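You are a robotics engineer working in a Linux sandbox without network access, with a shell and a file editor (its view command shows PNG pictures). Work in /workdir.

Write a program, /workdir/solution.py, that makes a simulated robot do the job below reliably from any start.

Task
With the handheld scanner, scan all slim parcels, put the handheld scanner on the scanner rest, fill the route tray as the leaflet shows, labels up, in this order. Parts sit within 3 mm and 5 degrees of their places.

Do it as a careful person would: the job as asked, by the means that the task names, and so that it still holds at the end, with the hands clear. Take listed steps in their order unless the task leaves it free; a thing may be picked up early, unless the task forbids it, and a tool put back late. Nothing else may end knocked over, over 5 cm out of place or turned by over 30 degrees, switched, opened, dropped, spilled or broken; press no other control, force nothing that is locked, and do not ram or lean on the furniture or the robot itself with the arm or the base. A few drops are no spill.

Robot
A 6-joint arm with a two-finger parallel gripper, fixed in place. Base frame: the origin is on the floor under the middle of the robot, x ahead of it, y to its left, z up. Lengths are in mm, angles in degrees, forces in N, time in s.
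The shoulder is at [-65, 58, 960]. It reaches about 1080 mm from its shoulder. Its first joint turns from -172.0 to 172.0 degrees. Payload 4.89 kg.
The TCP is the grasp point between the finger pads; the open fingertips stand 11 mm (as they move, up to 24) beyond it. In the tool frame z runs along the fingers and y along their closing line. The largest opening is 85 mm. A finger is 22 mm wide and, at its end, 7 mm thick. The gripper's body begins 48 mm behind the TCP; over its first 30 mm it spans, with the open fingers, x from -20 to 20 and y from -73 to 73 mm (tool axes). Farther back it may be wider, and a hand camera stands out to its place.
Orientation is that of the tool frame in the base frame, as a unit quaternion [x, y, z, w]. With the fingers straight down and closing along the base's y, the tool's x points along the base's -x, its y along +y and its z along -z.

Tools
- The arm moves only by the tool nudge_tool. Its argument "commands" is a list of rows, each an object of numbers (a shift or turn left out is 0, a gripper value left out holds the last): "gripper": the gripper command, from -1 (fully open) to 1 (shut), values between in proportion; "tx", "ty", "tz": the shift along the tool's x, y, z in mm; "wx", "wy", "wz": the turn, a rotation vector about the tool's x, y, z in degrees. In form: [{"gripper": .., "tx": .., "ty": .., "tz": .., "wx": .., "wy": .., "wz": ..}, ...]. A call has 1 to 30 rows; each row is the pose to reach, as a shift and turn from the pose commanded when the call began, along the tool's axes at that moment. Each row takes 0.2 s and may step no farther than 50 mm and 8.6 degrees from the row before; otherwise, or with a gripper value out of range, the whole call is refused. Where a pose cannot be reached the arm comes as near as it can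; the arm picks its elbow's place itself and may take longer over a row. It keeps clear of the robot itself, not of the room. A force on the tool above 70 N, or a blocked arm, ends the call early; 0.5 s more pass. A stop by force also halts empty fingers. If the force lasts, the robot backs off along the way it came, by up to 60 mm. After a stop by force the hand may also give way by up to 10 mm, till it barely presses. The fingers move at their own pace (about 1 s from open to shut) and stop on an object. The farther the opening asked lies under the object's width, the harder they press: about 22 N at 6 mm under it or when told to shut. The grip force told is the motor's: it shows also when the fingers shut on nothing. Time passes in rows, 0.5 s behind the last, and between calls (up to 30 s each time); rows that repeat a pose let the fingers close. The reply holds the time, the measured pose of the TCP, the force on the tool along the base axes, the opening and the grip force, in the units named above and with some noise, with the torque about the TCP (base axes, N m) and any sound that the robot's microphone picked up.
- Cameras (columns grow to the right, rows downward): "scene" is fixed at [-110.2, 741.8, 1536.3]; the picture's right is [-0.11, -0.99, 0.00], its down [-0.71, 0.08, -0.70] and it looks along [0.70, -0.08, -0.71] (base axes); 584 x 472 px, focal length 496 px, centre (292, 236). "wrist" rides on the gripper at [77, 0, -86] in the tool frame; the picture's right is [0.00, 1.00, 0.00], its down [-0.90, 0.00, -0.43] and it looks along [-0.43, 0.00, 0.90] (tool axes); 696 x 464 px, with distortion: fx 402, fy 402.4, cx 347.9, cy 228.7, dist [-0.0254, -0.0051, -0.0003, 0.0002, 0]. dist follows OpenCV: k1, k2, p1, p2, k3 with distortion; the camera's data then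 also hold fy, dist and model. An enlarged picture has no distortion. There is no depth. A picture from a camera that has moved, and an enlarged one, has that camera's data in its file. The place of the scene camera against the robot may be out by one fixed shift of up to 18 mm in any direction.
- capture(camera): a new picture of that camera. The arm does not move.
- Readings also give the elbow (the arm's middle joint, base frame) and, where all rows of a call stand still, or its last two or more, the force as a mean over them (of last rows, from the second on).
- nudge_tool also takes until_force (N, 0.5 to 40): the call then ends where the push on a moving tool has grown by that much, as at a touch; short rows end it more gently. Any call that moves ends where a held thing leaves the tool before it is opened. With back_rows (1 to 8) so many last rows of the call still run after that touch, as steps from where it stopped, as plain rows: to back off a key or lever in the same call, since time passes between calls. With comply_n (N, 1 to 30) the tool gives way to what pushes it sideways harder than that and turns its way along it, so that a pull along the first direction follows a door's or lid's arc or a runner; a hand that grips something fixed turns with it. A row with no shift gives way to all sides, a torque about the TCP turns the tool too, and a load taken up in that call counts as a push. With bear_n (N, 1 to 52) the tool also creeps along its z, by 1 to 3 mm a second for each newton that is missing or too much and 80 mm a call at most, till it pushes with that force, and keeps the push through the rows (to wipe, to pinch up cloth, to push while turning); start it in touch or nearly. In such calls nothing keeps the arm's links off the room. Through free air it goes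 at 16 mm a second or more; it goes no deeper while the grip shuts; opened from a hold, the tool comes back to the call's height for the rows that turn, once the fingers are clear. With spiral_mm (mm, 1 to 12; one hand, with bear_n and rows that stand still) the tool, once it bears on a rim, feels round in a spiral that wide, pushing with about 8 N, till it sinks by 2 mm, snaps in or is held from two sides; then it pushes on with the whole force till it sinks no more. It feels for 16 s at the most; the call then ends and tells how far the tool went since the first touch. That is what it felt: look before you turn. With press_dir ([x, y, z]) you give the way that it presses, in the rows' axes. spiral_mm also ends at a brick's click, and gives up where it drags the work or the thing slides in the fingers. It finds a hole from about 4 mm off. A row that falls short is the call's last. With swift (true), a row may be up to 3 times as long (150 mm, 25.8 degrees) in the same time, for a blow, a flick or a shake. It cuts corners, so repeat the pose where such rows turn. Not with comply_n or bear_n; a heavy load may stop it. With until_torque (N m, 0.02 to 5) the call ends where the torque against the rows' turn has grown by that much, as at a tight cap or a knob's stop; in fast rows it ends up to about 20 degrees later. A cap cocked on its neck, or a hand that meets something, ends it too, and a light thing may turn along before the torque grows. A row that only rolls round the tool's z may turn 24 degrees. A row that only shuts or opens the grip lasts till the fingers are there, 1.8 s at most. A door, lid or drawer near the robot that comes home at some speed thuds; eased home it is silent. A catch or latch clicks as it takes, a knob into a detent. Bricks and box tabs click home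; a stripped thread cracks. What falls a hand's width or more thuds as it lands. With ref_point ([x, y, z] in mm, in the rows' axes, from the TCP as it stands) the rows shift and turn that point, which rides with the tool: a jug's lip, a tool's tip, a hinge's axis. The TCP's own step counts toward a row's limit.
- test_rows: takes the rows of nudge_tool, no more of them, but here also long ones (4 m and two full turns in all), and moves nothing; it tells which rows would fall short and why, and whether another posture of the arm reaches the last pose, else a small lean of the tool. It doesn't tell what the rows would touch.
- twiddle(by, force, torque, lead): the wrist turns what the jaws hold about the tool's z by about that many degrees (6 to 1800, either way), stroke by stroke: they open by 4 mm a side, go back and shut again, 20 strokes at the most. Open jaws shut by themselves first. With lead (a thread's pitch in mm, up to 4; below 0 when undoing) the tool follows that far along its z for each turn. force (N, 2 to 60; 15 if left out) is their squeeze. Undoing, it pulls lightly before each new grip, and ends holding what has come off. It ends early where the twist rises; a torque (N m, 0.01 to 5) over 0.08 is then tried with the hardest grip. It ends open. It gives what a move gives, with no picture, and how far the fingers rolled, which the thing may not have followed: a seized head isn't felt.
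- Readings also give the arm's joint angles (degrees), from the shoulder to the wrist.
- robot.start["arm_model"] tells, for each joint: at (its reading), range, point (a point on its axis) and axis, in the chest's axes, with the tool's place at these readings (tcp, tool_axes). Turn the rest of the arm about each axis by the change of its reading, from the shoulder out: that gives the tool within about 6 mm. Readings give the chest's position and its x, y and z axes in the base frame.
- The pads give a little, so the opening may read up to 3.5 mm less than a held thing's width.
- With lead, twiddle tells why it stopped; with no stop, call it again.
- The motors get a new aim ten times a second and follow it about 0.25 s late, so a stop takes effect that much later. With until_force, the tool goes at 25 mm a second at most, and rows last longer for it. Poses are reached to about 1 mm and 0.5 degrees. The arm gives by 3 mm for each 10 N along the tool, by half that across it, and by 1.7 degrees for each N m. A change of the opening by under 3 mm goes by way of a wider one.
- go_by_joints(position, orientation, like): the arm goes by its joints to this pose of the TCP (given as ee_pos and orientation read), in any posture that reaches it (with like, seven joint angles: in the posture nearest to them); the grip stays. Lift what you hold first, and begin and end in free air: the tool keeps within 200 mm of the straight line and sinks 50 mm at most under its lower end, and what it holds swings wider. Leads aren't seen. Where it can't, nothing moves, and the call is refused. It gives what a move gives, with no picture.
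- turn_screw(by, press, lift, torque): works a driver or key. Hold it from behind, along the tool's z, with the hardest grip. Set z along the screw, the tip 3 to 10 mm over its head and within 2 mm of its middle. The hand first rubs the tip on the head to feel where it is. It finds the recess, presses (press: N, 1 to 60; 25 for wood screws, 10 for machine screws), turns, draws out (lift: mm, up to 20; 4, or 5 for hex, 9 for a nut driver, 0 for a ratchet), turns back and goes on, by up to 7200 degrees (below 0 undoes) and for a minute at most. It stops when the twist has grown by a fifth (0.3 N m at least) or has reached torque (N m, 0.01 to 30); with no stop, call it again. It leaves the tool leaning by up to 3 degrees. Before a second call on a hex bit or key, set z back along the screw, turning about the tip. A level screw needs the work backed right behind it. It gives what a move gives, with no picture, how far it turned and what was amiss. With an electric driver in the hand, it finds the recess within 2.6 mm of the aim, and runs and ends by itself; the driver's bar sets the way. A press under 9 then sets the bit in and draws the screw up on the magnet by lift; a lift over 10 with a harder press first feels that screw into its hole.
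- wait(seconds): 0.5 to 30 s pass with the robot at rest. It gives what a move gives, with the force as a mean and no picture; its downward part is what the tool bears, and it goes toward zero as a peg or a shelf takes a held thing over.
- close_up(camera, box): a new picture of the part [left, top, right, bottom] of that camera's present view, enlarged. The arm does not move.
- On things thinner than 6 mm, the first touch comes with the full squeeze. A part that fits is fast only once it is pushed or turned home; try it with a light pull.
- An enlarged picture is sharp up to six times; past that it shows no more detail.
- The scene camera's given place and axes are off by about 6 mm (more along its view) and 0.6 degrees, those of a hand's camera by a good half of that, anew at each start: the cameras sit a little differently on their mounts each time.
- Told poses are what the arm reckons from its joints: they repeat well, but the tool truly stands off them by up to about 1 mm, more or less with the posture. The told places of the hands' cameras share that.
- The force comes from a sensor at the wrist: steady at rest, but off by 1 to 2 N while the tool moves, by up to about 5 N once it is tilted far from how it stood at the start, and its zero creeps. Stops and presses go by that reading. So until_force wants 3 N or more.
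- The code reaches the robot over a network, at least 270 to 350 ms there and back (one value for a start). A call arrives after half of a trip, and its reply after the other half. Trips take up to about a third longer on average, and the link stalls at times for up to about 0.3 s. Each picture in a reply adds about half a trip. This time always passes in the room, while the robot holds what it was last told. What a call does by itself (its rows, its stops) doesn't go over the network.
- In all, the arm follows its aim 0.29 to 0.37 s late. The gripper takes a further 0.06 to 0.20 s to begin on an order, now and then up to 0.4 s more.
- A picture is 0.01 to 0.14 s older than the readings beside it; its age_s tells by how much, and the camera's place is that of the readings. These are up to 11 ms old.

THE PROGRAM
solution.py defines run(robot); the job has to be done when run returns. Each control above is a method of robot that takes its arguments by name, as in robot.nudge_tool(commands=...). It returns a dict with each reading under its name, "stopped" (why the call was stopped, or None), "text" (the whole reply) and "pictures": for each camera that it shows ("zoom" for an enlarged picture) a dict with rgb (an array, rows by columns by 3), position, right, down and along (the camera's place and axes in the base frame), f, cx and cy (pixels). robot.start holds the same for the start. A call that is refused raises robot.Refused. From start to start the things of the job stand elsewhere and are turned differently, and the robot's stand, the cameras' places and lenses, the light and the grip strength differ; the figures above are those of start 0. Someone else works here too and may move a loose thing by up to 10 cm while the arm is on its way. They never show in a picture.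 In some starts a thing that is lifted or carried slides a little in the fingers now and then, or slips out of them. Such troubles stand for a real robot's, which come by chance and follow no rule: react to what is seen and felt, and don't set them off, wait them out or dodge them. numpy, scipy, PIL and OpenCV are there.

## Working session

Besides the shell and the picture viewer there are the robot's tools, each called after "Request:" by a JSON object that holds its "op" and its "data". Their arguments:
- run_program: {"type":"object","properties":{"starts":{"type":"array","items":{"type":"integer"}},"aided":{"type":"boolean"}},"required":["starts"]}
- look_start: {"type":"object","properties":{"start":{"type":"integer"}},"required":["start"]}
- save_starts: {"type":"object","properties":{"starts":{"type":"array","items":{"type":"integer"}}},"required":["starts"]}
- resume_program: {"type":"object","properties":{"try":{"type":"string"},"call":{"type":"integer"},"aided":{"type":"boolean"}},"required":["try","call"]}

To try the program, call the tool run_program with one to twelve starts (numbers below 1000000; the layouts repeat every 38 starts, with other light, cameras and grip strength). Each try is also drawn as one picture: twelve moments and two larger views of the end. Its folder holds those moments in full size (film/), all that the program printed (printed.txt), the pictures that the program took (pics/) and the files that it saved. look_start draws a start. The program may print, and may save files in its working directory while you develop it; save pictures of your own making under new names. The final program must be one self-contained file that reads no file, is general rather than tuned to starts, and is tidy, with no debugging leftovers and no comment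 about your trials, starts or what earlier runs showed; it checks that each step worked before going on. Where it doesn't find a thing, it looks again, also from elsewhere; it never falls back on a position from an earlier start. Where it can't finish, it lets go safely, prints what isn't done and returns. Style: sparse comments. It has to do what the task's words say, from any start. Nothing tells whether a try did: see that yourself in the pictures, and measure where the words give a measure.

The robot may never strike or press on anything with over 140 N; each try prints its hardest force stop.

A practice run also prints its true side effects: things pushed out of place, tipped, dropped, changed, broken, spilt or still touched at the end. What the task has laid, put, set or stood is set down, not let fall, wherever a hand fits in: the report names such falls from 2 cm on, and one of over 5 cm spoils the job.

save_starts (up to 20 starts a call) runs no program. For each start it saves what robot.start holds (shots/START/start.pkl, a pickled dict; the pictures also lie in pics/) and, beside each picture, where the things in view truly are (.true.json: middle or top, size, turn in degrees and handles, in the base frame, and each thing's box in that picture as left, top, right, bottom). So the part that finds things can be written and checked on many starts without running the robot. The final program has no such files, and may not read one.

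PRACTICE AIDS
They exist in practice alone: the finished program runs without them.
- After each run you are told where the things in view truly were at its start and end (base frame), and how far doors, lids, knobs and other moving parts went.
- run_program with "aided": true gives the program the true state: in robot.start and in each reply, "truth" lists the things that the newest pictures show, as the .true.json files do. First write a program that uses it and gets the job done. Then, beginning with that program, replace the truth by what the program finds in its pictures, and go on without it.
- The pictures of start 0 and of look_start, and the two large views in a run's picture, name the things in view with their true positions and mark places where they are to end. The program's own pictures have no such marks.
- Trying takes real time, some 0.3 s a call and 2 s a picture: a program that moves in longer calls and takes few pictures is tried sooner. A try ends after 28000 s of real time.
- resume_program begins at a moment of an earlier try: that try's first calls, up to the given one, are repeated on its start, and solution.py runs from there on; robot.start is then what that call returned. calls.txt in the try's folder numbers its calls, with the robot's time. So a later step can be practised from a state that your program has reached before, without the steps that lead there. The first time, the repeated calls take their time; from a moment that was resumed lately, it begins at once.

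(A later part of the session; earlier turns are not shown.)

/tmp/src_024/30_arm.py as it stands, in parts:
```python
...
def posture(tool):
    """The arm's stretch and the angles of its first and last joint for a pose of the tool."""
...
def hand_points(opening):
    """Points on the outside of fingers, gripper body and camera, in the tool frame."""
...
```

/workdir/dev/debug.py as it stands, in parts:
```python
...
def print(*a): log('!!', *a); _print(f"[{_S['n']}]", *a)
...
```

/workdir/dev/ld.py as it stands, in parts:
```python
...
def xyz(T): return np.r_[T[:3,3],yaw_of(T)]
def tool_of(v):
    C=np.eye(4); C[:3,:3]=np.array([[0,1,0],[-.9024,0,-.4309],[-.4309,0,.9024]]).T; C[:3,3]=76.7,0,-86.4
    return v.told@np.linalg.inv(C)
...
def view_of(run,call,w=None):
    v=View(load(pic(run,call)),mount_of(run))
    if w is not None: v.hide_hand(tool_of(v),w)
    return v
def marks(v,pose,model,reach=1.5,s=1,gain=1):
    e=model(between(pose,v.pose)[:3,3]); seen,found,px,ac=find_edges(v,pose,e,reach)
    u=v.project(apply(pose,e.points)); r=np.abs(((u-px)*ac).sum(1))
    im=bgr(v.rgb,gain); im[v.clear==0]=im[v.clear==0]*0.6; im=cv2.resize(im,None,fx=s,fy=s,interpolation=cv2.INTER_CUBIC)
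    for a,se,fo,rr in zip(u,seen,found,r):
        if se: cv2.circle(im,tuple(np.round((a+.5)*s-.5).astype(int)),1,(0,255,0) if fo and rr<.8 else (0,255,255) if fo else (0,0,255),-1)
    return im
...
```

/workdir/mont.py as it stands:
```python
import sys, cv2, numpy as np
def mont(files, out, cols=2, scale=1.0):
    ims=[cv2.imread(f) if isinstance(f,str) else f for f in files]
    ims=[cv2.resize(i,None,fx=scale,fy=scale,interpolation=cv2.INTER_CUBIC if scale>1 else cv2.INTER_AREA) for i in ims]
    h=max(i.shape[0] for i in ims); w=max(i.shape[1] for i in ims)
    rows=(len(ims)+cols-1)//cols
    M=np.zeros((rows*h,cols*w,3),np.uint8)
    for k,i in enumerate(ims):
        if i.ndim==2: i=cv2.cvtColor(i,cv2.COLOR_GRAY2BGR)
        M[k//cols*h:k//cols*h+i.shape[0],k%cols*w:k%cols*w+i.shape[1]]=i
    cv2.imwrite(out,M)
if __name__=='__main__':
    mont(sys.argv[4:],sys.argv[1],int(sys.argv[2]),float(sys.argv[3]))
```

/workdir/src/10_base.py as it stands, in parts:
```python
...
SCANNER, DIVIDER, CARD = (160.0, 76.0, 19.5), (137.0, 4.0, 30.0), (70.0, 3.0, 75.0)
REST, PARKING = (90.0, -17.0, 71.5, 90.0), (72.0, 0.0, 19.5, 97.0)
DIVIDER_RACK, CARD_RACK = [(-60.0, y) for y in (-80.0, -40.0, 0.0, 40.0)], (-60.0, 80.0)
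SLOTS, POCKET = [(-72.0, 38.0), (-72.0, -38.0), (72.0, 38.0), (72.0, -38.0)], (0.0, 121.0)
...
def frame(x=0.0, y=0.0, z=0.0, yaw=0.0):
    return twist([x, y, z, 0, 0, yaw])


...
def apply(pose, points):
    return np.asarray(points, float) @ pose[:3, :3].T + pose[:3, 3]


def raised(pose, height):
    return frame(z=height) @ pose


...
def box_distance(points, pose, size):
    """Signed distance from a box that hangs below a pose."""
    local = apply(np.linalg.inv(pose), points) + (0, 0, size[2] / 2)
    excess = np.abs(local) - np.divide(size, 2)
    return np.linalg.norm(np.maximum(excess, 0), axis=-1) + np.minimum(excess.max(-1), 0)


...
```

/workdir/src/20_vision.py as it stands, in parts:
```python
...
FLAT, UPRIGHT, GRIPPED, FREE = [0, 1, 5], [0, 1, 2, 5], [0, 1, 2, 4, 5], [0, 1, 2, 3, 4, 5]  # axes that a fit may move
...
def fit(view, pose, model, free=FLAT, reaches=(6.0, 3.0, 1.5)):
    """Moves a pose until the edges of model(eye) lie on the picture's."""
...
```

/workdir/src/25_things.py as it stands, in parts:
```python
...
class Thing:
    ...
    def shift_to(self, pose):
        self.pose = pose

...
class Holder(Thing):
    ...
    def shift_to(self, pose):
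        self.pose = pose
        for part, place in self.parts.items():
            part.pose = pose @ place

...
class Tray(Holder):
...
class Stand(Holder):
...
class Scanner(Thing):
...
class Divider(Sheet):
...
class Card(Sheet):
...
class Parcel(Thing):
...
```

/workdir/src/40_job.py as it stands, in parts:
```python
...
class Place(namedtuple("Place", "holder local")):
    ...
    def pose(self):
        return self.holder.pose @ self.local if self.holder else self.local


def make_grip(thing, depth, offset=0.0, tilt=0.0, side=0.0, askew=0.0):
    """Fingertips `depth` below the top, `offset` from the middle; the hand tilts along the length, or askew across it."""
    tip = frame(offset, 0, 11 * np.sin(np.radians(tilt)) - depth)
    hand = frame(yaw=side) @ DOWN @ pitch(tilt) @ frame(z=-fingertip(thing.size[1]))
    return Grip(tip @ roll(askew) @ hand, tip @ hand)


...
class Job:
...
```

View /workdir/runs/026_start12/film.png

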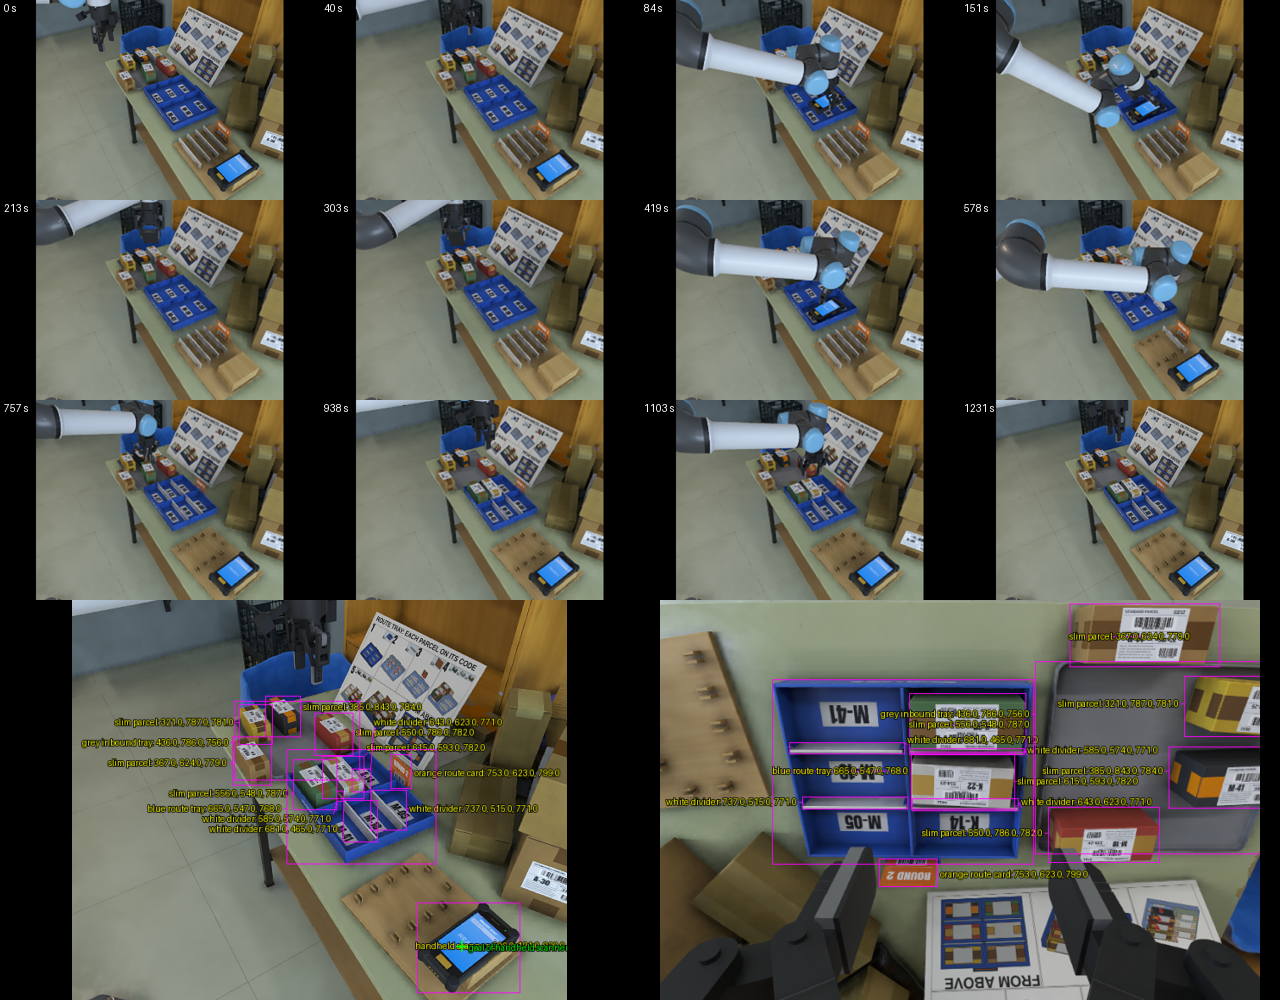

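```bash
cd /workdir && python3 - <<'E'
exec(open('dev/ld.py').read())
p=Parcel('K-22')
ims=[]
for r,c,w,T in (('026_start1',389,66,frame(379.4,829.7,808,-50.6)),('026_start12',404,66,frame(612.75,595.96,808.37,-47.77)),('026_start12',389,53.6,frame(451.1,900.03,876.71,-50.75)),('026_start12',419,53,frame(612.13,593.51,874.92,-50))):
    v=view_of(r,c,w); f=fit(v,T,p.edges,GRIPPED); print(xyz(f.pose),f.share,f.count)
    ims.append(marks(v,f.pose,p.edges,s=1.3))
mont(ims,'tmp/a.png',2)
E
./lg 026_start0 220 460 | grep -v "stand\|shut\|choose" | cut -c1-150 | head -90
```

```text
[377.45 831.32 812.73 -50.47] 0.625 91
[611.32 597.97 814.57 -47.86] 0.6125 93
[451.34 900.12 877.59 -50.66] 0.9636363636363636 97
[611.84 594.25 876.49 -50.22] 0.39655172413793105 47
 [220 t=427] STOP row 6: touch F=[-0.4 -0.3 -1.4] at [872.8 225.6 827.4] w=74.0
 [220] feel step 2.0 left [ 0.17 -0.03 6.55] F=[-0.4 -0.3 -1.4] w=74.0
 [223] track scanner ok d=[ 0.02 -0.05 0.4 0. 0. -0.08] share=1.00 n=118 at [882.18 236.53 829.9 48.17]
 [223 t=430] sits: scanner True [ 0.02 -0.05 0.4 0. 0. -0.08]
 [225] feel step 5.0 left [0.09 0.25 0.17] F=[-0.5 0.6 -0.2] w=85.2
 [227] track divider 1 ok d=[ 0.18 -0.13 0.08 0. 0. -0.02] share=1.00 n=94 at [728.71 289.78 788.78 -41.86]
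 [231] feel step 5.0 left [ 0.16 -0.1 -0.42] F=[-0.4 0.6 -0.3] w=15.2
 [232] track divider 1 ok d=[ 0.12 -0.1 0. 0. 0. -0.01] share=1.00 n=79 at [728.73 289.63 788.78 -41.87]
 [235] track divider 1 ok d=[ 0. -0.6 0. 0. -0. 0. ] share=1.00 n=37 at [727.98 289.56 834.23 -41.78]
 [237] feel step 5.0 left [ 0.48 -0.36 0.67] F=[-0.5 0.6 -0.6] w=4.0
 [238] track divider 1 ok d=[ 0. 0.01 0. 0. -0. -0. ] share=0.94 n=35 at [605.56 656.68 831.38 -48.56]
 [238] track route tray ok d=[ 0.68 0.86 0. 0. -0. -0.01] share=0.98 n=193 at [625.69 578.35 756. -48.54]
 [242] feel step 4.0 left [ 0.28 0.38 -0.43] F=[-0.6 0.5 -0.5] w=4.0
 [243] feel step 1.0 left [0.48 0.48 0.07] F=[-0.7 0.4 -0.9] w=4.0
 [244 t=472] STOP row 14: touch F=[-0.7 0.3 0.1] at [613. 651.4 797.3] w=4.0
 [244] feel step 2.0 left [0.28 0.08 6.27] F=[-0.7 0.3 0.1] w=4.0
 [247] track route tray ok d=[ 0.03 0.28 0. 0. -0. 0.03] share=1.00 n=287 at [625.92 578.52 756. -48.5 ]
 [247] track divider 1 ok d=[ 0.11 0.06 0.1 0. -0. 0.21] share=1.00 n=94 at [606.8 657.58 786.1 -48.29]
 [247 t=475] sits: divider 1 True [ 0.11 0.06 0.1 0. -0. 0.21]
 [249] feel step 5.0 left [-0.58 -0.81 -0.23] F=[-0.4 0.4 -0.3] w=14.8
 [251] track divider 2 ok d=[ 0.17 -0.11 -0.09 0. 0. -0.02] share=1.00 n=94 at [755.47 319.37 788.61 -41.85]
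 [255] feel step 5.0 left [0.2 0.41 0.26] F=[-0.7 0.6 -0.3] w=14.8
 [256] track divider 2 ok d=[ 0.16 -0.19 0. 0. 0. 0.07] share=1.00 n=79 at [755.45 319.12 788.61 -41.78]
 [259] track divider 2 ok d=[ 0. -0.64 0. 0. 0. -0. ] share=1.00 n=37 at [754.93 319.09 833.19 -41.72]
 [261] feel step 5.0 left [0.57 0.43 0.55] F=[-0.7 0.5 -0.7] w=4.0
 [262] track divider 2 ok d=[ 0. 0.03 -0. -0. 0. 0. ] share=0.91 n=34 at [550.21 607.54 831.64 -48.64]
 [262] track route tray ok d=[-0.54 -0.05 0. 0. -0. -0.04] share=0.98 n=236 at [625.52 578.89 756. -48.54]
 [264] feel step 4.0 left [0.17 0.13 0.55] F=[-0.6 0.5 -0.3] w=4.0
 [265] feel step 1.0 left [-0.33 -0.67 -0.05] F=[-0.7 0.4 -0.6] w=4.0
 [266 t=513] STOP row 13: touch F=[-0.7 0.9 0.4] at [555.7 601.6 797.6] w=4.0
 [266] feel step 2.0 left [ 0.37 -0.27 6.05] F=[-0.7 0.9 0.4] w=4.0
 [269] track route tray ok d=[ 0.21 -0.16 0. 0. -0. 0.01] share=0.96 n=307 at [625.55 578.62 756. -48.53]
 [269] track divider 2 ok d=[ 0.52 -0.06 -0.1 0. -0. 0.16] share=1.00 n=94 at [549.7 606.98 785.9 -48.37]
 [269 t=516] sits: divider 2 True [ 0.52 -0.06 -0.1 0. -0. 0.16]
 [271] feel step 5.0 left [0.88 0.91 0.57] F=[-0.5 0.3 0.1] w=14.8
 [273] track divider 3 ok d=[ 0.08 -0.06 -0.06 0. 0. 0.02] share=1.00 n=94 at [782.02 349.21 788.64 -41.82]
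 [277] feel step 5.0 left [ 0.45 -0.04 -0.37] F=[-0.3 0.4 -0.5] w=14.8
 [278] track divider 3 ok d=[0.6 0.04 0. 0. 0. 0. ] share=1.00 n=79 at [782.49 348.84 788.64 -41.82]
 [281] track divider 3 ok d=[ 0. -0.66 0. 0. 0. -0. ] share=1.00 n=34 at [780.93 348.73 833.72 -41.69]
 [283] feel step 5.0 left [-0.09 0.3 -0.81] F=[-0.4 0.2 -0.3] w=4.0
 [284] track divider 3 ok d=[-0. 0.04 0. -0. -0. 0. ] share=0.91 n=31 at [701.26 549.85 830.01 -48.39]
 [284] track route tray ok d=[-0.11 -0.38 0. 0. -0. -0.04] share=0.91 n=221 at [625.19 578.45 756. -48.57]
 [288] feel step 4.0 left [-0.38 0.15 0.19] F=[-0.7 0.8 -0.6] w=4.0
 [289] feel step 1.0 left [-0.58 0.25 0.29] F=[-0.7 0.4 -0.5] w=4.0
 [290 t=556] STOP row 14: touch F=[-0.7 0.1 0. ] at [707.7 543.3 797.4] w=4.0
 [290] feel step 2.0 left [ 0.02 -0.05 6.29] F=[-0.7 0.1 0. ] w=4.0
 [293] track route tray ok d=[-0.09 -0.18 0. 0. -0. 0.12] share=0.92 n=317 at [624.99 578.4 756. -48.44]
 [293] track divider 3 ok d=[ 0.74 0.03 0.17 0. -0. 0.27] share=1.00 n=94 at [701.71 549.19 786.17 -48.17]
 [293 t=560] sits: divider 3 True [ 0.74 0.03 0.17 0. -0. 0.27]
 [296] feel step 5.0 left [-0.39 -0.18 -0.03] F=[ 0.8 -1.3 1.6] w=14.8
 [298] track divider 4 ok d=[-0.05 -0.03 -0.99 0. 0. 0.02] share=1.00 n=94 at [809.74 377.87 787.71 -41.71]
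 [300] feel step 5.0 left [-0.08 -0.06 0.56] F=[ 0.5 -1.4 1.8] w=14.8
 [301] track divider 4 ok d=[ 0.41 0.13 0. 0. 0. -0.01] share=1.00 n=94 at [810.13 377.7 787.71 -41.72]
 [304] track divider 4 ok d=[-0. 0.19 0. -0. 0. -0. ] share=1.00 n=59 at [809.34 377.62 831.8 -41.69]
 [306] feel step 5.0 left [-0.09 0.16 0.39] F=[ 0.4 -1.8 1.8] w=4.0
 [307] track divider 4 ok d=[-0. 0.05 -0. -0. -0. -0. ] share=1.00 n=59 at [643.58 499.07 830.98 -48.63]
 [307] track route tray ok d=[ 0.13 -0.8 0. 0. -0. -0.05] share=0.52 n=204 at [624.49 577.77 756. -48.5 ]
 [308] feel step 4.0 left [ 0.4 -0.39 -0.11] F=[ 0.9 -1.4 1.9] w=4.0
 [309 t=594] STOP row 12: touch F=[ 1.1 -1. 1.1] at [614.7 531.9 822.7] w=4.0
 [309] feel step 1.0 left [0.5 0.21 4.99] F=[ 1.1 -1. 1.1] w=4.0
!! divider 4: it met something on the way down
 [313] feel step 5.0 left [ 0.19 -0.07 0.48] F=[ 0.7 -1.6 1.5] w=4.0
 [318 t=614] STOP row 6: touch F=[ 0.6 -1.4 2.1] at [776.7 407.4 799.6] w=4.0
 [318] feel step 2.0 left [0.19 0.23 6.18] F=[ 0.6 -1.4 2.1] w=4.0
 [324] track divider 4 ok d=[-0.14 0.34 0. 0. 0. -0.49] share=0.50 n=47 at [809.11 380.97 784. -41.28]
 [326] feel step 5.0 left [ 0.37 -0.61 0.07] F=[ 0.3 -1.4 1.4] w=14.8
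 [328] track divider 4 ok d=[ 0.46 -0.03 3.82 0. 0. -0.17] share=1.00 n=94 at [809.29 377.67 787.82 -41.23]
 [332] feel step 5.0 left [ 0.22 -0.38 0.15] F=[ 1. -1.6 2. ] w=14.8
 [333] track divider 4 ok d=[0.36 0.11 0. 0. 0. 0.05] share=1.00 n=94 at [809.63 377.51 787.82 -41.18]
 [336] track divider 4 ok d=[0. 0.18 0. 0. 0. 0. ] share=1.00 n=59 at [808.64 377.84 832.45 -41.6 ]
 [338] feel step 5.0 left [ 0.19 0.66 -0.47] F=[ 0.7 -1.6 1.7] w=4.0
 [339] track divider 4 ok d=[ 0. 0.06 0. 0. -0. 0. ] share=1.00 n=59 at [643.19 498.9 830.16 -48.82]
 [339] track route tray ok d=[-0.08 -0.1 0. 0. -0. -0.02] share=0.52 n=193 at [624.36 577.77 756. -48.51]
 [343] feel step 4.0 left [ 0.08 -0.3 -0.17] F=[ 0.7 -1.4 1.4] w=4.0
 [344 t=661] STOP row 8: touch F=[ 0.5 -1.9 1.8] at [614.3 531.6 825.8] w=4.0
 [344] feel step 1.0 left [-0.02 0.2 8.73] F=[ 0.5 -1.9 1.8] w=4.0
!! divider 4: it met something on the way down
 [348] feel step 5.0 left [-0.5 -0.43 0.11] F=[ 0.5 -1.9 1.8] w=4.0
 [353 t=680] STOP row 6: touch F=[ 0.8 -1.2 2.3] at [776.5 406.4 799.3] w=4.0
 [353] feel step 2.0 left [ 0.4 -0.03 6.41] F=[ 0.8 -1.2 2.3] w=4.0
 [359] track divider 4 ok d=[-0.5 0.23 0. 0. 0. 0.11] share=0.50 n=47 at [808.52 380.51 784. -41.07]
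 [361] feel step 5.0 left [-0.13 -1.03 -0.23] F=[ 1. -0.9 2.2] w=14.8
 [363] track divider 4 ok d=[0.1 0.06 3.75 0. 0. 0. ] share=1.00 n=94 at [808.69 376.91 787.75 -41.05]
 [367] feel step 5.0 left [ 0.31 -0.11 0.22] F=[ 1.1 -1.2 1.8] w=14.8
 [368] track divider 4 ok d=[0.29 0.14 0. 0. 0. 0.07] share=1.00 n=94 at [809. 376.82 787.75 -40.98]
 [371] track divider 4 ok d=[0. 0.23 0. 0. 0. 0. ] share=1.00 n=59 at [807.34 376.75 832.53 -41. ]
 [373] feel step 5.0 left [-0. 0.69 -0.87] F=[ 0.4 -1.3 1.4] w=4.0
 [374] track divider 4 ok d=[-0. 0.01 0. 0. -0. 0. ] share=1.00 n=59 at [642.79 499.05 829.99 -48.78]
 [374] track route tray ok d=[-0.21 0.27 0. 0. -0. 0.01] share=0.52 n=199 at [624.42 578.11 756. -48.5 ]
 [378] feel step 4.0 left [-0.16 -0.04 0.03] F=[ 1. -1.2 1.8] w=4.0
```

View /workdir/tmp/a.png

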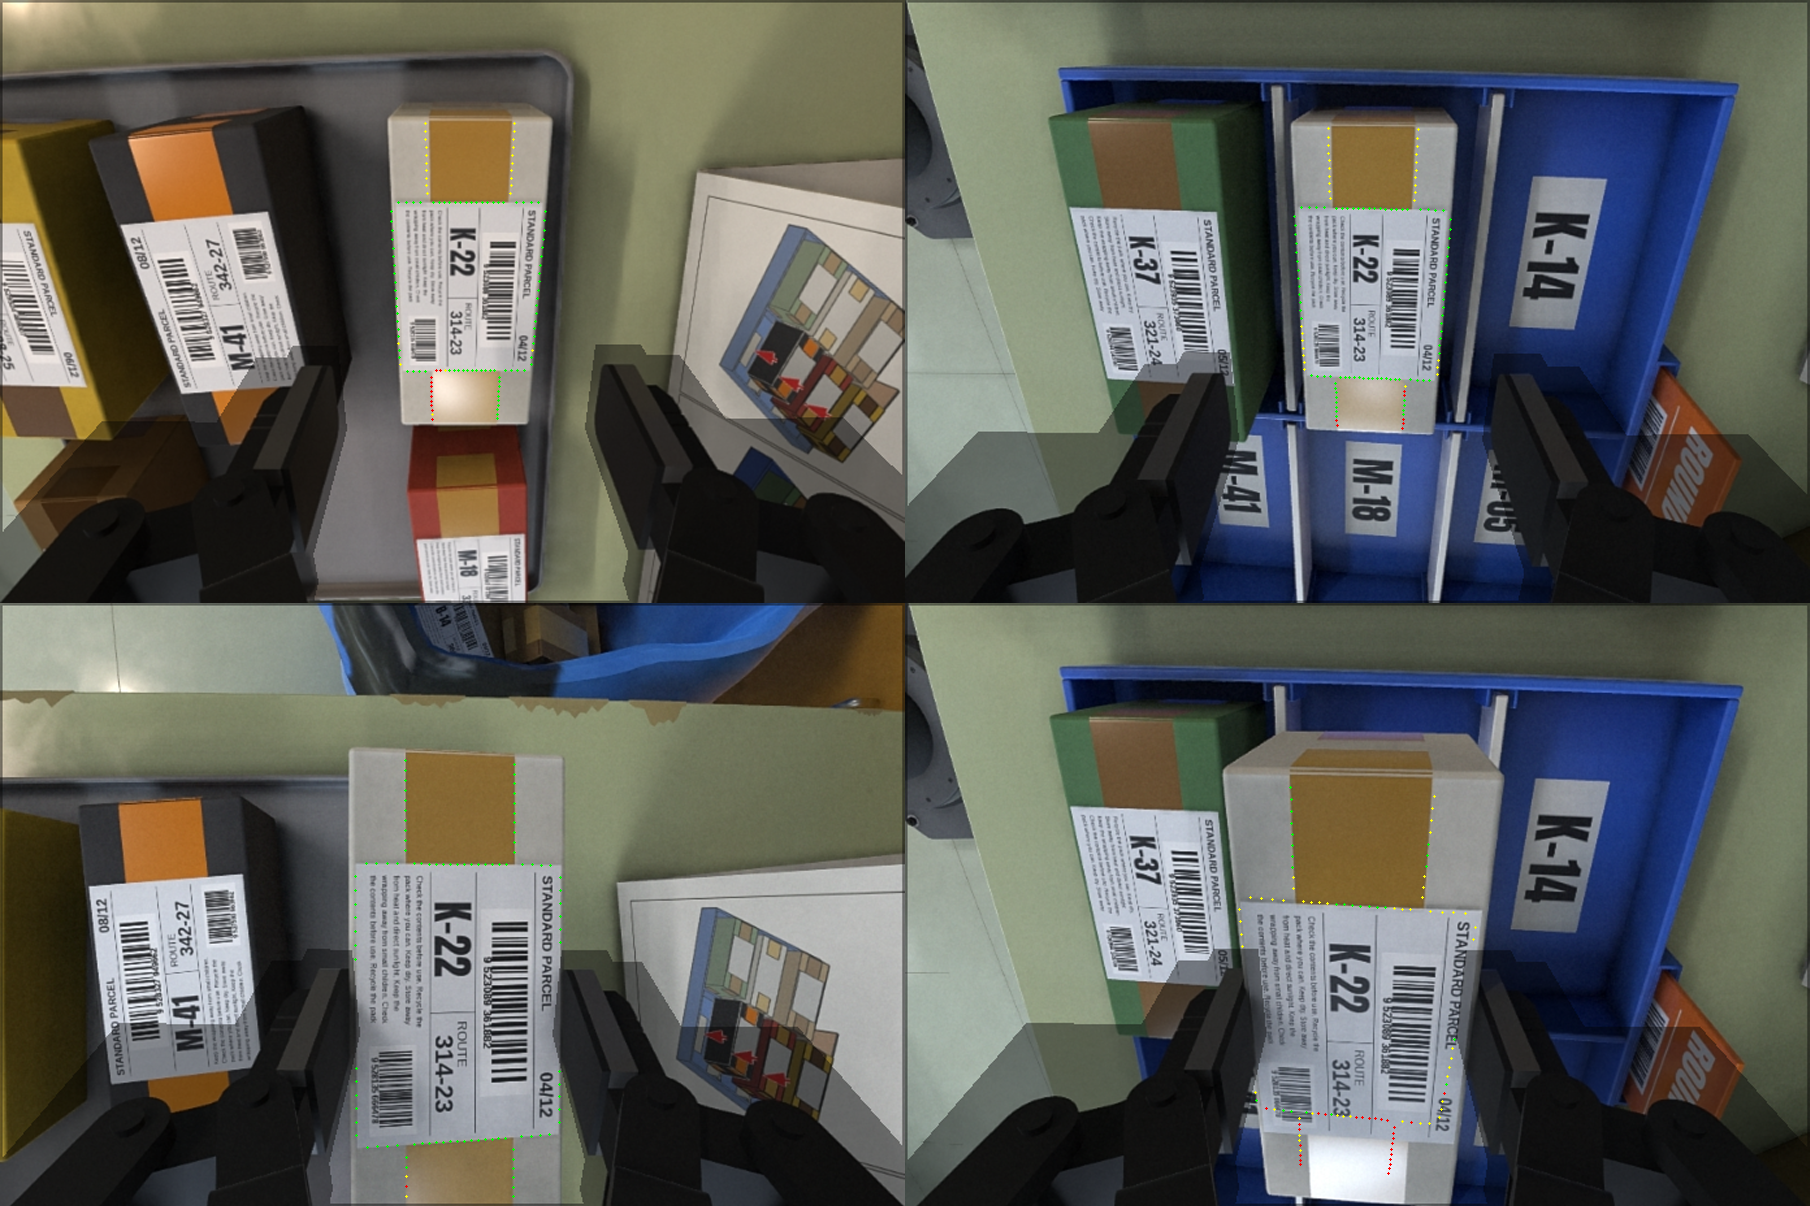

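```bash
cd /workdir && grep "choose: divider\|calibrate" runs/026_start0/log.txt | cut -c1-150; ./lg 026_start0 378 470 | grep "tray\|feel step [14]\|sits\|!!"; python3 - <<'E'
exec(open('dev/ld.py').read())
t=Tray('t'); 
ds=[Divider('d',DIVIDER) for _ in range(3)]
t.parts={d:frame(*s,30) for d,s in zip(ds,SLOTS)}
ims=[]
for c,T in ((284,frame(625.19,578.45,756,-48.57)),(307,frame(624.49,577.77,756,-48.5))):
    v=view_of('026_start0',c,4); print(xyz(tool_of(v)),tool_of(v)[:3,2])
    if c==284: del t.parts[ds[2]]
    else: t.parts[ds[2]]=frame(*SLOTS[2],30)
    ims.append(marks(v,T,t.edges,s=1.4))
mont(ims,'tmp/a.png',2)
E
```

```text
  [13 t=33] calibrate_camera: [-0.06 -0.4   3.    0.16  0.29  0.07] tray [625.22 578.17 756.   -48.53]
  [223 t=430] choose: divider 1 grip [ 8.36  0.   11.73] z [-0.34  0.   -0.94] x -0.9 place [-72.  38.  30.   0.   0.   0.]
  [247 t=475] choose: divider 2 grip [ 8.36  0.   11.73] z [-0.34  0.   -0.94] x -0.9 place [-72. -38.  30.   0.   0.   0.]
  [269 t=516] choose: divider 3 grip [ 8.36  0.   11.73] z [-0.34  0.   -0.94] x -0.9 place [72. 38. 30.  0.  0.  0.]
  [293 t=560] choose: divider 4 grip [-44.02   0.    11.33] z [ 0.57 -0.   -0.82] x 0.8 place [ 72. -38.  30.   0.   0.   0.]
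  [324 t=625] choose: divider 4 grip [-44.02   0.    11.33] z [ 0.57 -0.   -0.82] x 0.8 place [ 72. -38.  30.   0.   0.   0.]
  [359 t=692] choose: divider 4 grip [-44.02   0.    11.33] z [ 0.57 -0.   -0.82] x 0.8 place [ 72. -38.  30.   0.   0.   0.]
  [394 t=760] choose: divider 4 grip [-44.02   0.    11.33] z [ 0.57 -0.   -0.82] x 0.8 place [ 72. -38.  30.   0.   0.   0.]
  [426 t=823] choose: divider 4 grip [-44.02   0.    11.33] z [ 0.57 -0.   -0.82] x 0.8 place [ 72. -38.  30.   0.   0.   0.]
  [461 t=890] choose: divider 4 grip [-44.02   0.    11.33] z [ 0.57 -0.   -0.82] x 0.8 place [ 72. -38.  30.   0.   0.   0.]
 [378] feel step 4.0 left [-0.16 -0.04 0.03] F=[ 1. -1.2 1.8] w=4.0
 [379] feel step 1.0 left [-0.16 -0.04 8.53] F=[ 0.6 -1.5 2.3] w=4.0
!! divider 4: it met something on the way down
 [409] track route tray ok d=[ 0.58 -0.06 0. 0. -0. -0.03] share=0.52 n=204 at [624.77 577.64 756. -48.54]
 [413] feel step 4.0 left [-0.42 0.22 -0.02] F=[ 0.8 -1.4 1.4] w=4.0
 [414] feel step 1.0 left [-0.22 0.32 8.48] F=[ 1.3 -1.6 1.8] w=4.0
!! divider 4: it met something on the way down
 [441] track route tray ok d=[-0.07 -0.05 0. 0. -0. -0. ] share=0.52 n=204 at [624.68 577.66 756. -48.54]
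 [445] feel step 4.0 left [-0.29 -0.2 -0.14] F=[ 0.6 -1.6 1.6] w=4.0
 [446] feel step 1.0 left [-0.39 0.1 8.76] F=[ 0.6 -1.5 2.1] w=4.0
!! divider 4: it met something on the way down
[707.16 543.92 841.65 -48.32] [-0.23  0.26 -0.94]
[614.49 531.97 843.33 131.46] [ 0.38 -0.43 -0.82]
```

View /workdir/tmp/a.png

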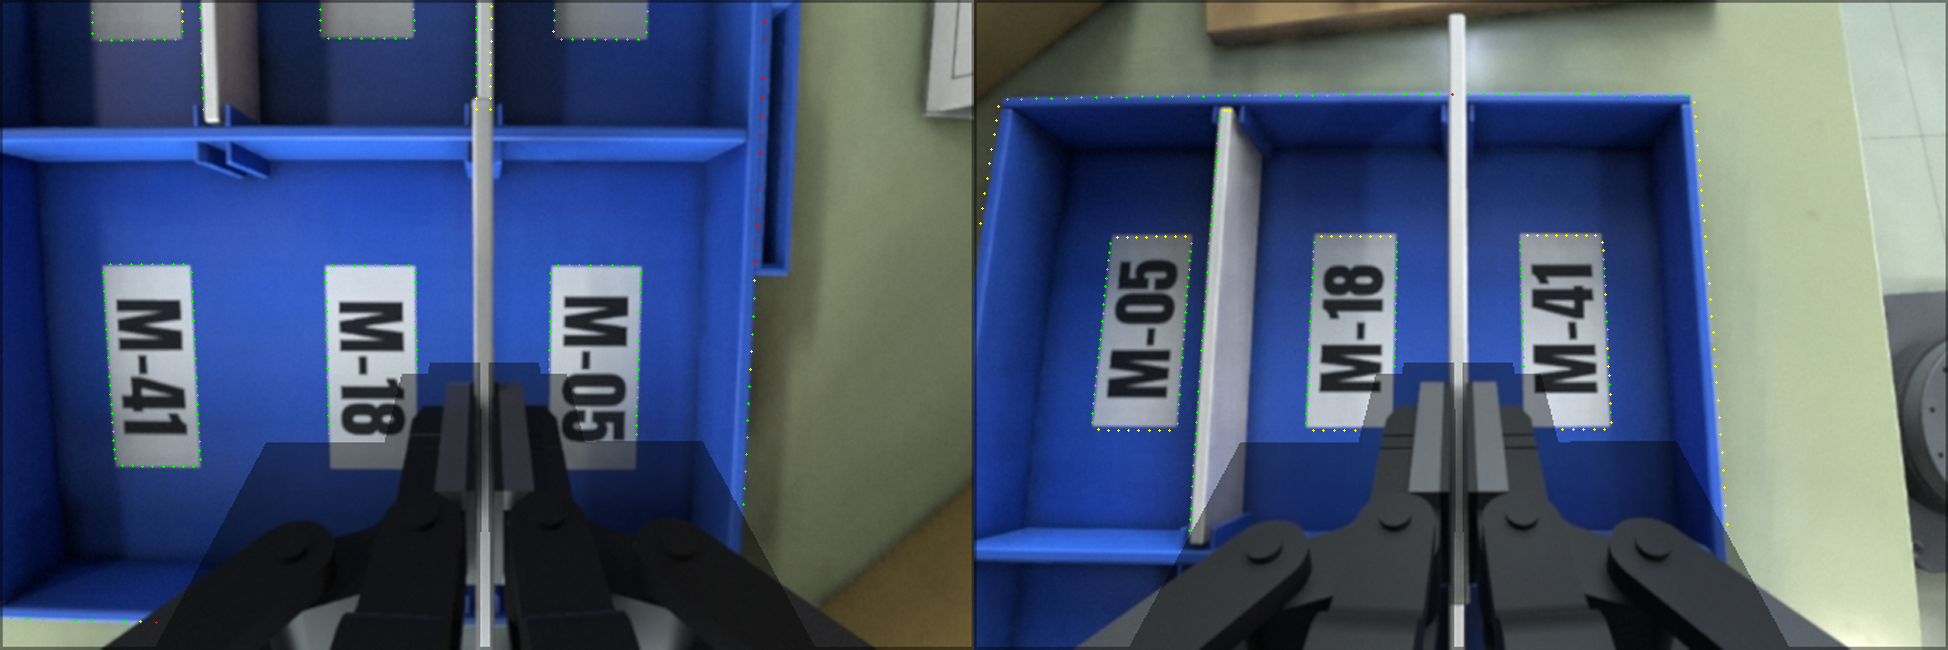

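```bash
cd /workdir && grep -h "choose: divider\|choose: route" runs/026_*/log.txt runs/024_*/log.txt | sed 's/.*choose: //' | sort | uniq -c | cut -c1-130; python3 - <<'E'
exec(open('dev/ld.py').read())
j=Job.__new__(Job)
j.tray, j.stand = Tray("route tray"), Stand("stand")
j.scanner = Scanner("scanner", SCANNER)
j.dividers = [Divider(f"divider {n + 1}", DIVIDER) for n in range(len(SLOTS))]
j.card = Card("route card", CARD); j.parcels=[]
j.stand.parts = {divider: frame(*spot, DIVIDER[2] + 0.7) for divider, spot in zip(j.dividers, DIVIDER_RACK)}
j.stand.parts[j.card] = frame(*CARD_RACK, CARD[2] + 0.7); j.stand.parts[j.scanner]=frame(*REST)
j.stand.shift_to(frame(826.6,309.8,758,-41.8)); j.tray.pose=frame(625.2,578.2,756,-48.5)
for d,s in list(zip(j.dividers,SLOTS))[:3]: d.pose=j.tray.pose@frame(*s,30)
th=j.dividers[3]; pl=j.tray.pose@frame(*SLOTS[3],30)
hand, solids = hand_points(15), j.solids(th)
for o in product((15,),(0,-15,15,-30,30),(0,10,20,35),(0,180)):
    g=make_grip(th,*o); tools=(th.pose@g.closing, pl@g.holding)
    st=[np.round(posture(raised(t,u))) for t in tools for u in (45,0)]
    cl=[min(box_distance(apply(t,hand),*s).min() for s in solids) for t in tools]
    print(o,[s[0] for s in st],[s[2] for s in st[::2]],np.round(cl,1))
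E
```

```text
     10 divider 1 grip [ 8.36  0.   11.73] z [-0.34  0.   -0.94] x -0.9 place [-72.  38.  30.   0.   0.   0.]
     10 divider 2 grip [ 8.36  0.   11.73] z [-0.34  0.   -0.94] x -0.9 place [-72. -38.  30.   0.   0.   0.]
     10 divider 3 grip [ 8.36  0.   11.73] z [-0.34  0.   -0.94] x -0.9 place [72. 38. 30.  0.  0.  0.]
     17 divider 4 grip [-44.02   0.    11.33] z [ 0.57 -0.   -0.82] x 0.8 place [ 72. -38.  30.   0.   0.   0.]
      1 route card grip [-8.35  0.    4.7 ] z [ 0.34 -0.   -0.94] x 0.9 place [  0.   114.42  79.6    7.     0.     0.  ]
      3 route card grip [-8.35  0.    4.7 ] z [ 0.34 -0.   -0.94] x 0.9 place [  0.   115.36  79.7    6.     0.     0.  ]
      1 route card grip [-8.35  0.    4.7 ] z [ 0.34 -0.   -0.94] x 0.9 place [  0. 121.  80.   0.   0.   0.]
     20 route card grip [8.35 0.   4.7 ] z [-0.34  0.   -0.94] x -0.9 place [  0. 121.  80.   0.   0.   0.]
(15, 0, 0, 0) [np.float64(739.0), np.float64(733.0), np.float64(668.0), np.float64(661.0)] [np.float64(60.0), np.float64(79.0)] [-1.  47.5]
(15, 0, 0, 180) [np.float64(739.0), np.float64(733.0), np.float64(668.0), np.float64(661.0)] [np.float64(-120.0), np.float64(-101.0)] [-1.  47.5]
(15, 0, 10, 0) [np.float64(759.0), np.float64(752.0), np.float64(671.0), np.float64(664.0)] [np.float64(56.0), np.float64(75.0)] [-1.  46.8]
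(15, 0, 10, 180) [np.float64(722.0), np.float64(716.0), np.float64(668.0), np.float64(661.0)] [np.float64(-118.0), np.float64(-98.0)] [-1.  46.8]
(15, 0, 20, 0) [np.float64(780.0), np.float64(773.0), np.float64(675.0), np.float64(669.0)] [np.float64(53.0), np.float64(71.0)] [-1.  44.9]
(15, 0, 20, 180) [np.float64(707.0), np.float64(703.0), np.float64(669.0), np.float64(664.0)] [np.float64(-116.0), np.float64(-94.0)] [-1.  44.9]
(15, 0, 35, 0) [np.float64(814.0), np.float64(808.0), np.float64(686.0), np.float64(681.0)] [np.float64(45.0), np.float64(64.0)] [-1.  35.2]
(15, 0, 35, 180) [np.float64(691.0), np.float64(688.0), np.float64(674.0), np.float64(670.0)] [np.float64(-115.0), np.float64(-90.0)] [-1.  26.1]
(15, -15, 0, 0) [np.float64(734.0), np.float64(728.0), np.float64(668.0), np.float64(661.0)] [np.float64(60.0), np.float64(80.0)] [-1. 44.]
(15, -15, 0, 180) [np.float64(734.0), np.float64(728.0), np.float64(668.0), np.float64(661.0)] [np.float64(-120.0), np.float64(-100.0)] [-1. 44.]
(15, -15, 10, 0) [np.float64(753.0), np.float64(746.0), np.float64(670.0), np.float64(663.0)] [np.float64(57.0), np.float64(76.0)] [-1.  44.2]
(15, -15, 10, 180) [np.float64(718.0), np.float64(712.0), np.float64(669.0), np.float64(662.0)] [np.float64(-117.0), np.float64(-97.0)] [-1.  42.1]
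(15, -15, 20, 0) [np.float64(773.0), np.float64(767.0), np.float64(673.0), np.float64(667.0)] [np.float64(53.0), np.float64(72.0)] [-1.  44.6]
(15, -15, 20, 180) [np.float64(704.0), np.float64(699.0), np.float64(671.0), np.float64(665.0)] [np.float64(-115.0), np.float64(-93.0)] [-1.  39.1]
(15, -15, 35, 0) [np.float64(806.0), np.float64(801.0), np.float64(683.0), np.float64(677.0)] [np.float64(46.0), np.float64(65.0)] [-1.  27.4]
(15, -15, 35, 180) [np.float64(688.0), np.float64(685.0), np.float64(677.0), np.float64(673.0)] [np.float64(-114.0), np.float64(-88.0)] [-1.  26.1]
(15, 15, 0, 0) [np.float64(745.0), np.float64(739.0), np.float64(669.0), np.float64(662.0)] [np.float64(59.0), np.float64(78.0)] [-1. 44.]
(15, 15, 0, 180) [np.float64(745.0), np.float64(739.0), np.float64(669.0), np.float64(662.0)] [np.float64(-121.0), np.float64(-102.0)] [-1. 44.]
(15, 15, 10, 0) [np.float64(765.0), np.float64(759.0), np.float64(672.0), np.float64(665.0)] [np.float64(56.0), np.float64(74.0)] [-1.  42.1]
(15, 15, 10, 180) [np.float64(727.0), np.float64(721.0), np.float64(667.0), np.float64(661.0)] [np.float64(-119.0), np.float64(-99.0)] [-1.  44.2]
(15, 15, 20, 0) [np.float64(787.0), np.float64(781.0), np.float64(678.0), np.float64(671.0)] [np.float64(52.0), np.float64(70.0)] [-1.  39.1]
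(15, 15, 20, 180) [np.float64(712.0), np.float64(707.0), np.float64(668.0), np.float64(662.0)] [np.float64(-117.0), np.float64(-96.0)] [-1.  44.6]
(15, 15, 35, 0) [np.float64(822.0), np.float64(816.0), np.float64(690.0), np.float64(684.0)] [np.float64(45.0), np.float64(63.0)] [-1. 28.]
(15, 15, 35, 180) [np.float64(694.0), np.float64(692.0), np.float64(672.0), np.float64(668.0)] [np.float64(-116.0), np.float64(-91.0)] [-1.  26.1]
(15, -30, 0, 0) [np.float64(729.0), np.float64(722.0), np.float64(668.0), np.float64(661.0)] [np.float64(61.0), np.float64(81.0)] [-1. 29.]
(15, -30, 0, 180) [np.float64(729.0), np.float64(722.0), np.float64(668.0), np.float64(661.0)] [np.float64(-119.0), np.float64(-99.0)] [-1. 29.]
(15, -30, 10, 0) [np.float64(747.0), np.float64(740.0), np.float64(669.0), np.float64(662.0)] [np.float64(58.0), np.float64(78.0)] [-1.  29.2]
(15, -30, 10, 180) [np.float64(713.0), np.float64(707.0), np.float64(670.0), np.float64(663.0)] [np.float64(-116.0), np.float64(-95.0)] [-1.  27.1]
(15, -30, 20, 0) [np.float64(767.0), np.float64(760.0), np.float64(672.0), np.float64(665.0)] [np.float64(54.0), np.float64(74.0)] [-1.  29.6]
(15, -30, 20, 180) [np.float64(700.0), np.float64(695.0), np.float64(673.0), np.float64(667.0)] [np.float64(-114.0), np.float64(-92.0)] [-1.  25.6]
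(15, -30, 35, 0) [np.float64(799.0), np.float64(793.0), np.float64(680.0), np.float64(674.0)] [np.float64(47.0), np.float64(66.0)] [-1.  26.2]
(15, -30, 35, 180) [np.float64(685.0), np.float64(683.0), np.float64(681.0), np.float64(677.0)] [np.float64(-112.0), np.float64(-87.0)] [11.  19.8]
(15, 30, 0, 0) [np.float64(751.0), np.float64(744.0), np.float64(669.0), np.float64(662.0)] [np.float64(58.0), np.float64(77.0)] [-1. 29.]
(15, 30, 0, 180) [np.float64(751.0), np.float64(744.0), np.float64(669.0), np.float64(662.0)] [np.float64(-122.0), np.float64(-103.0)] [-1. 29.]
(15, 30, 10, 0) [np.float64(772.0), np.float64(765.0), np.float64(674.0), np.float64(667.0)] [np.float64(55.0), np.float64(73.0)] [-1.  27.1]
(15, 30, 10, 180) [np.float64(732.0), np.float64(726.0), np.float64(667.0), np.float64(661.0)] [np.float64(-120.0), np.float64(-100.0)] [-1.  29.2]
(15, 30, 20, 0) [np.float64(794.0), np.float64(788.0), np.float64(680.0), np.float64(674.0)] [np.float64(51.0), np.float64(69.0)] [-1.  25.6]
(15, 30, 20, 180) [np.float64(716.0), np.float64(711.0), np.float64(667.0), np.float64(661.0)] [np.float64(-118.0), np.float64(-97.0)] [-1.  29.6]
(15, 30, 35, 0) [np.float64(830.0), np.float64(825.0), np.float64(694.0), np.float64(688.0)] [np.float64(44.0), np.float64(61.0)] [-4.8 19.8]
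(15, 30, 35, 180) [np.float64(697.0), np.float64(695.0), np.float64(669.0), np.float64(665.0)] [np.float64(-117.0), np.float64(-92.0)] [-1.  26.2]
```

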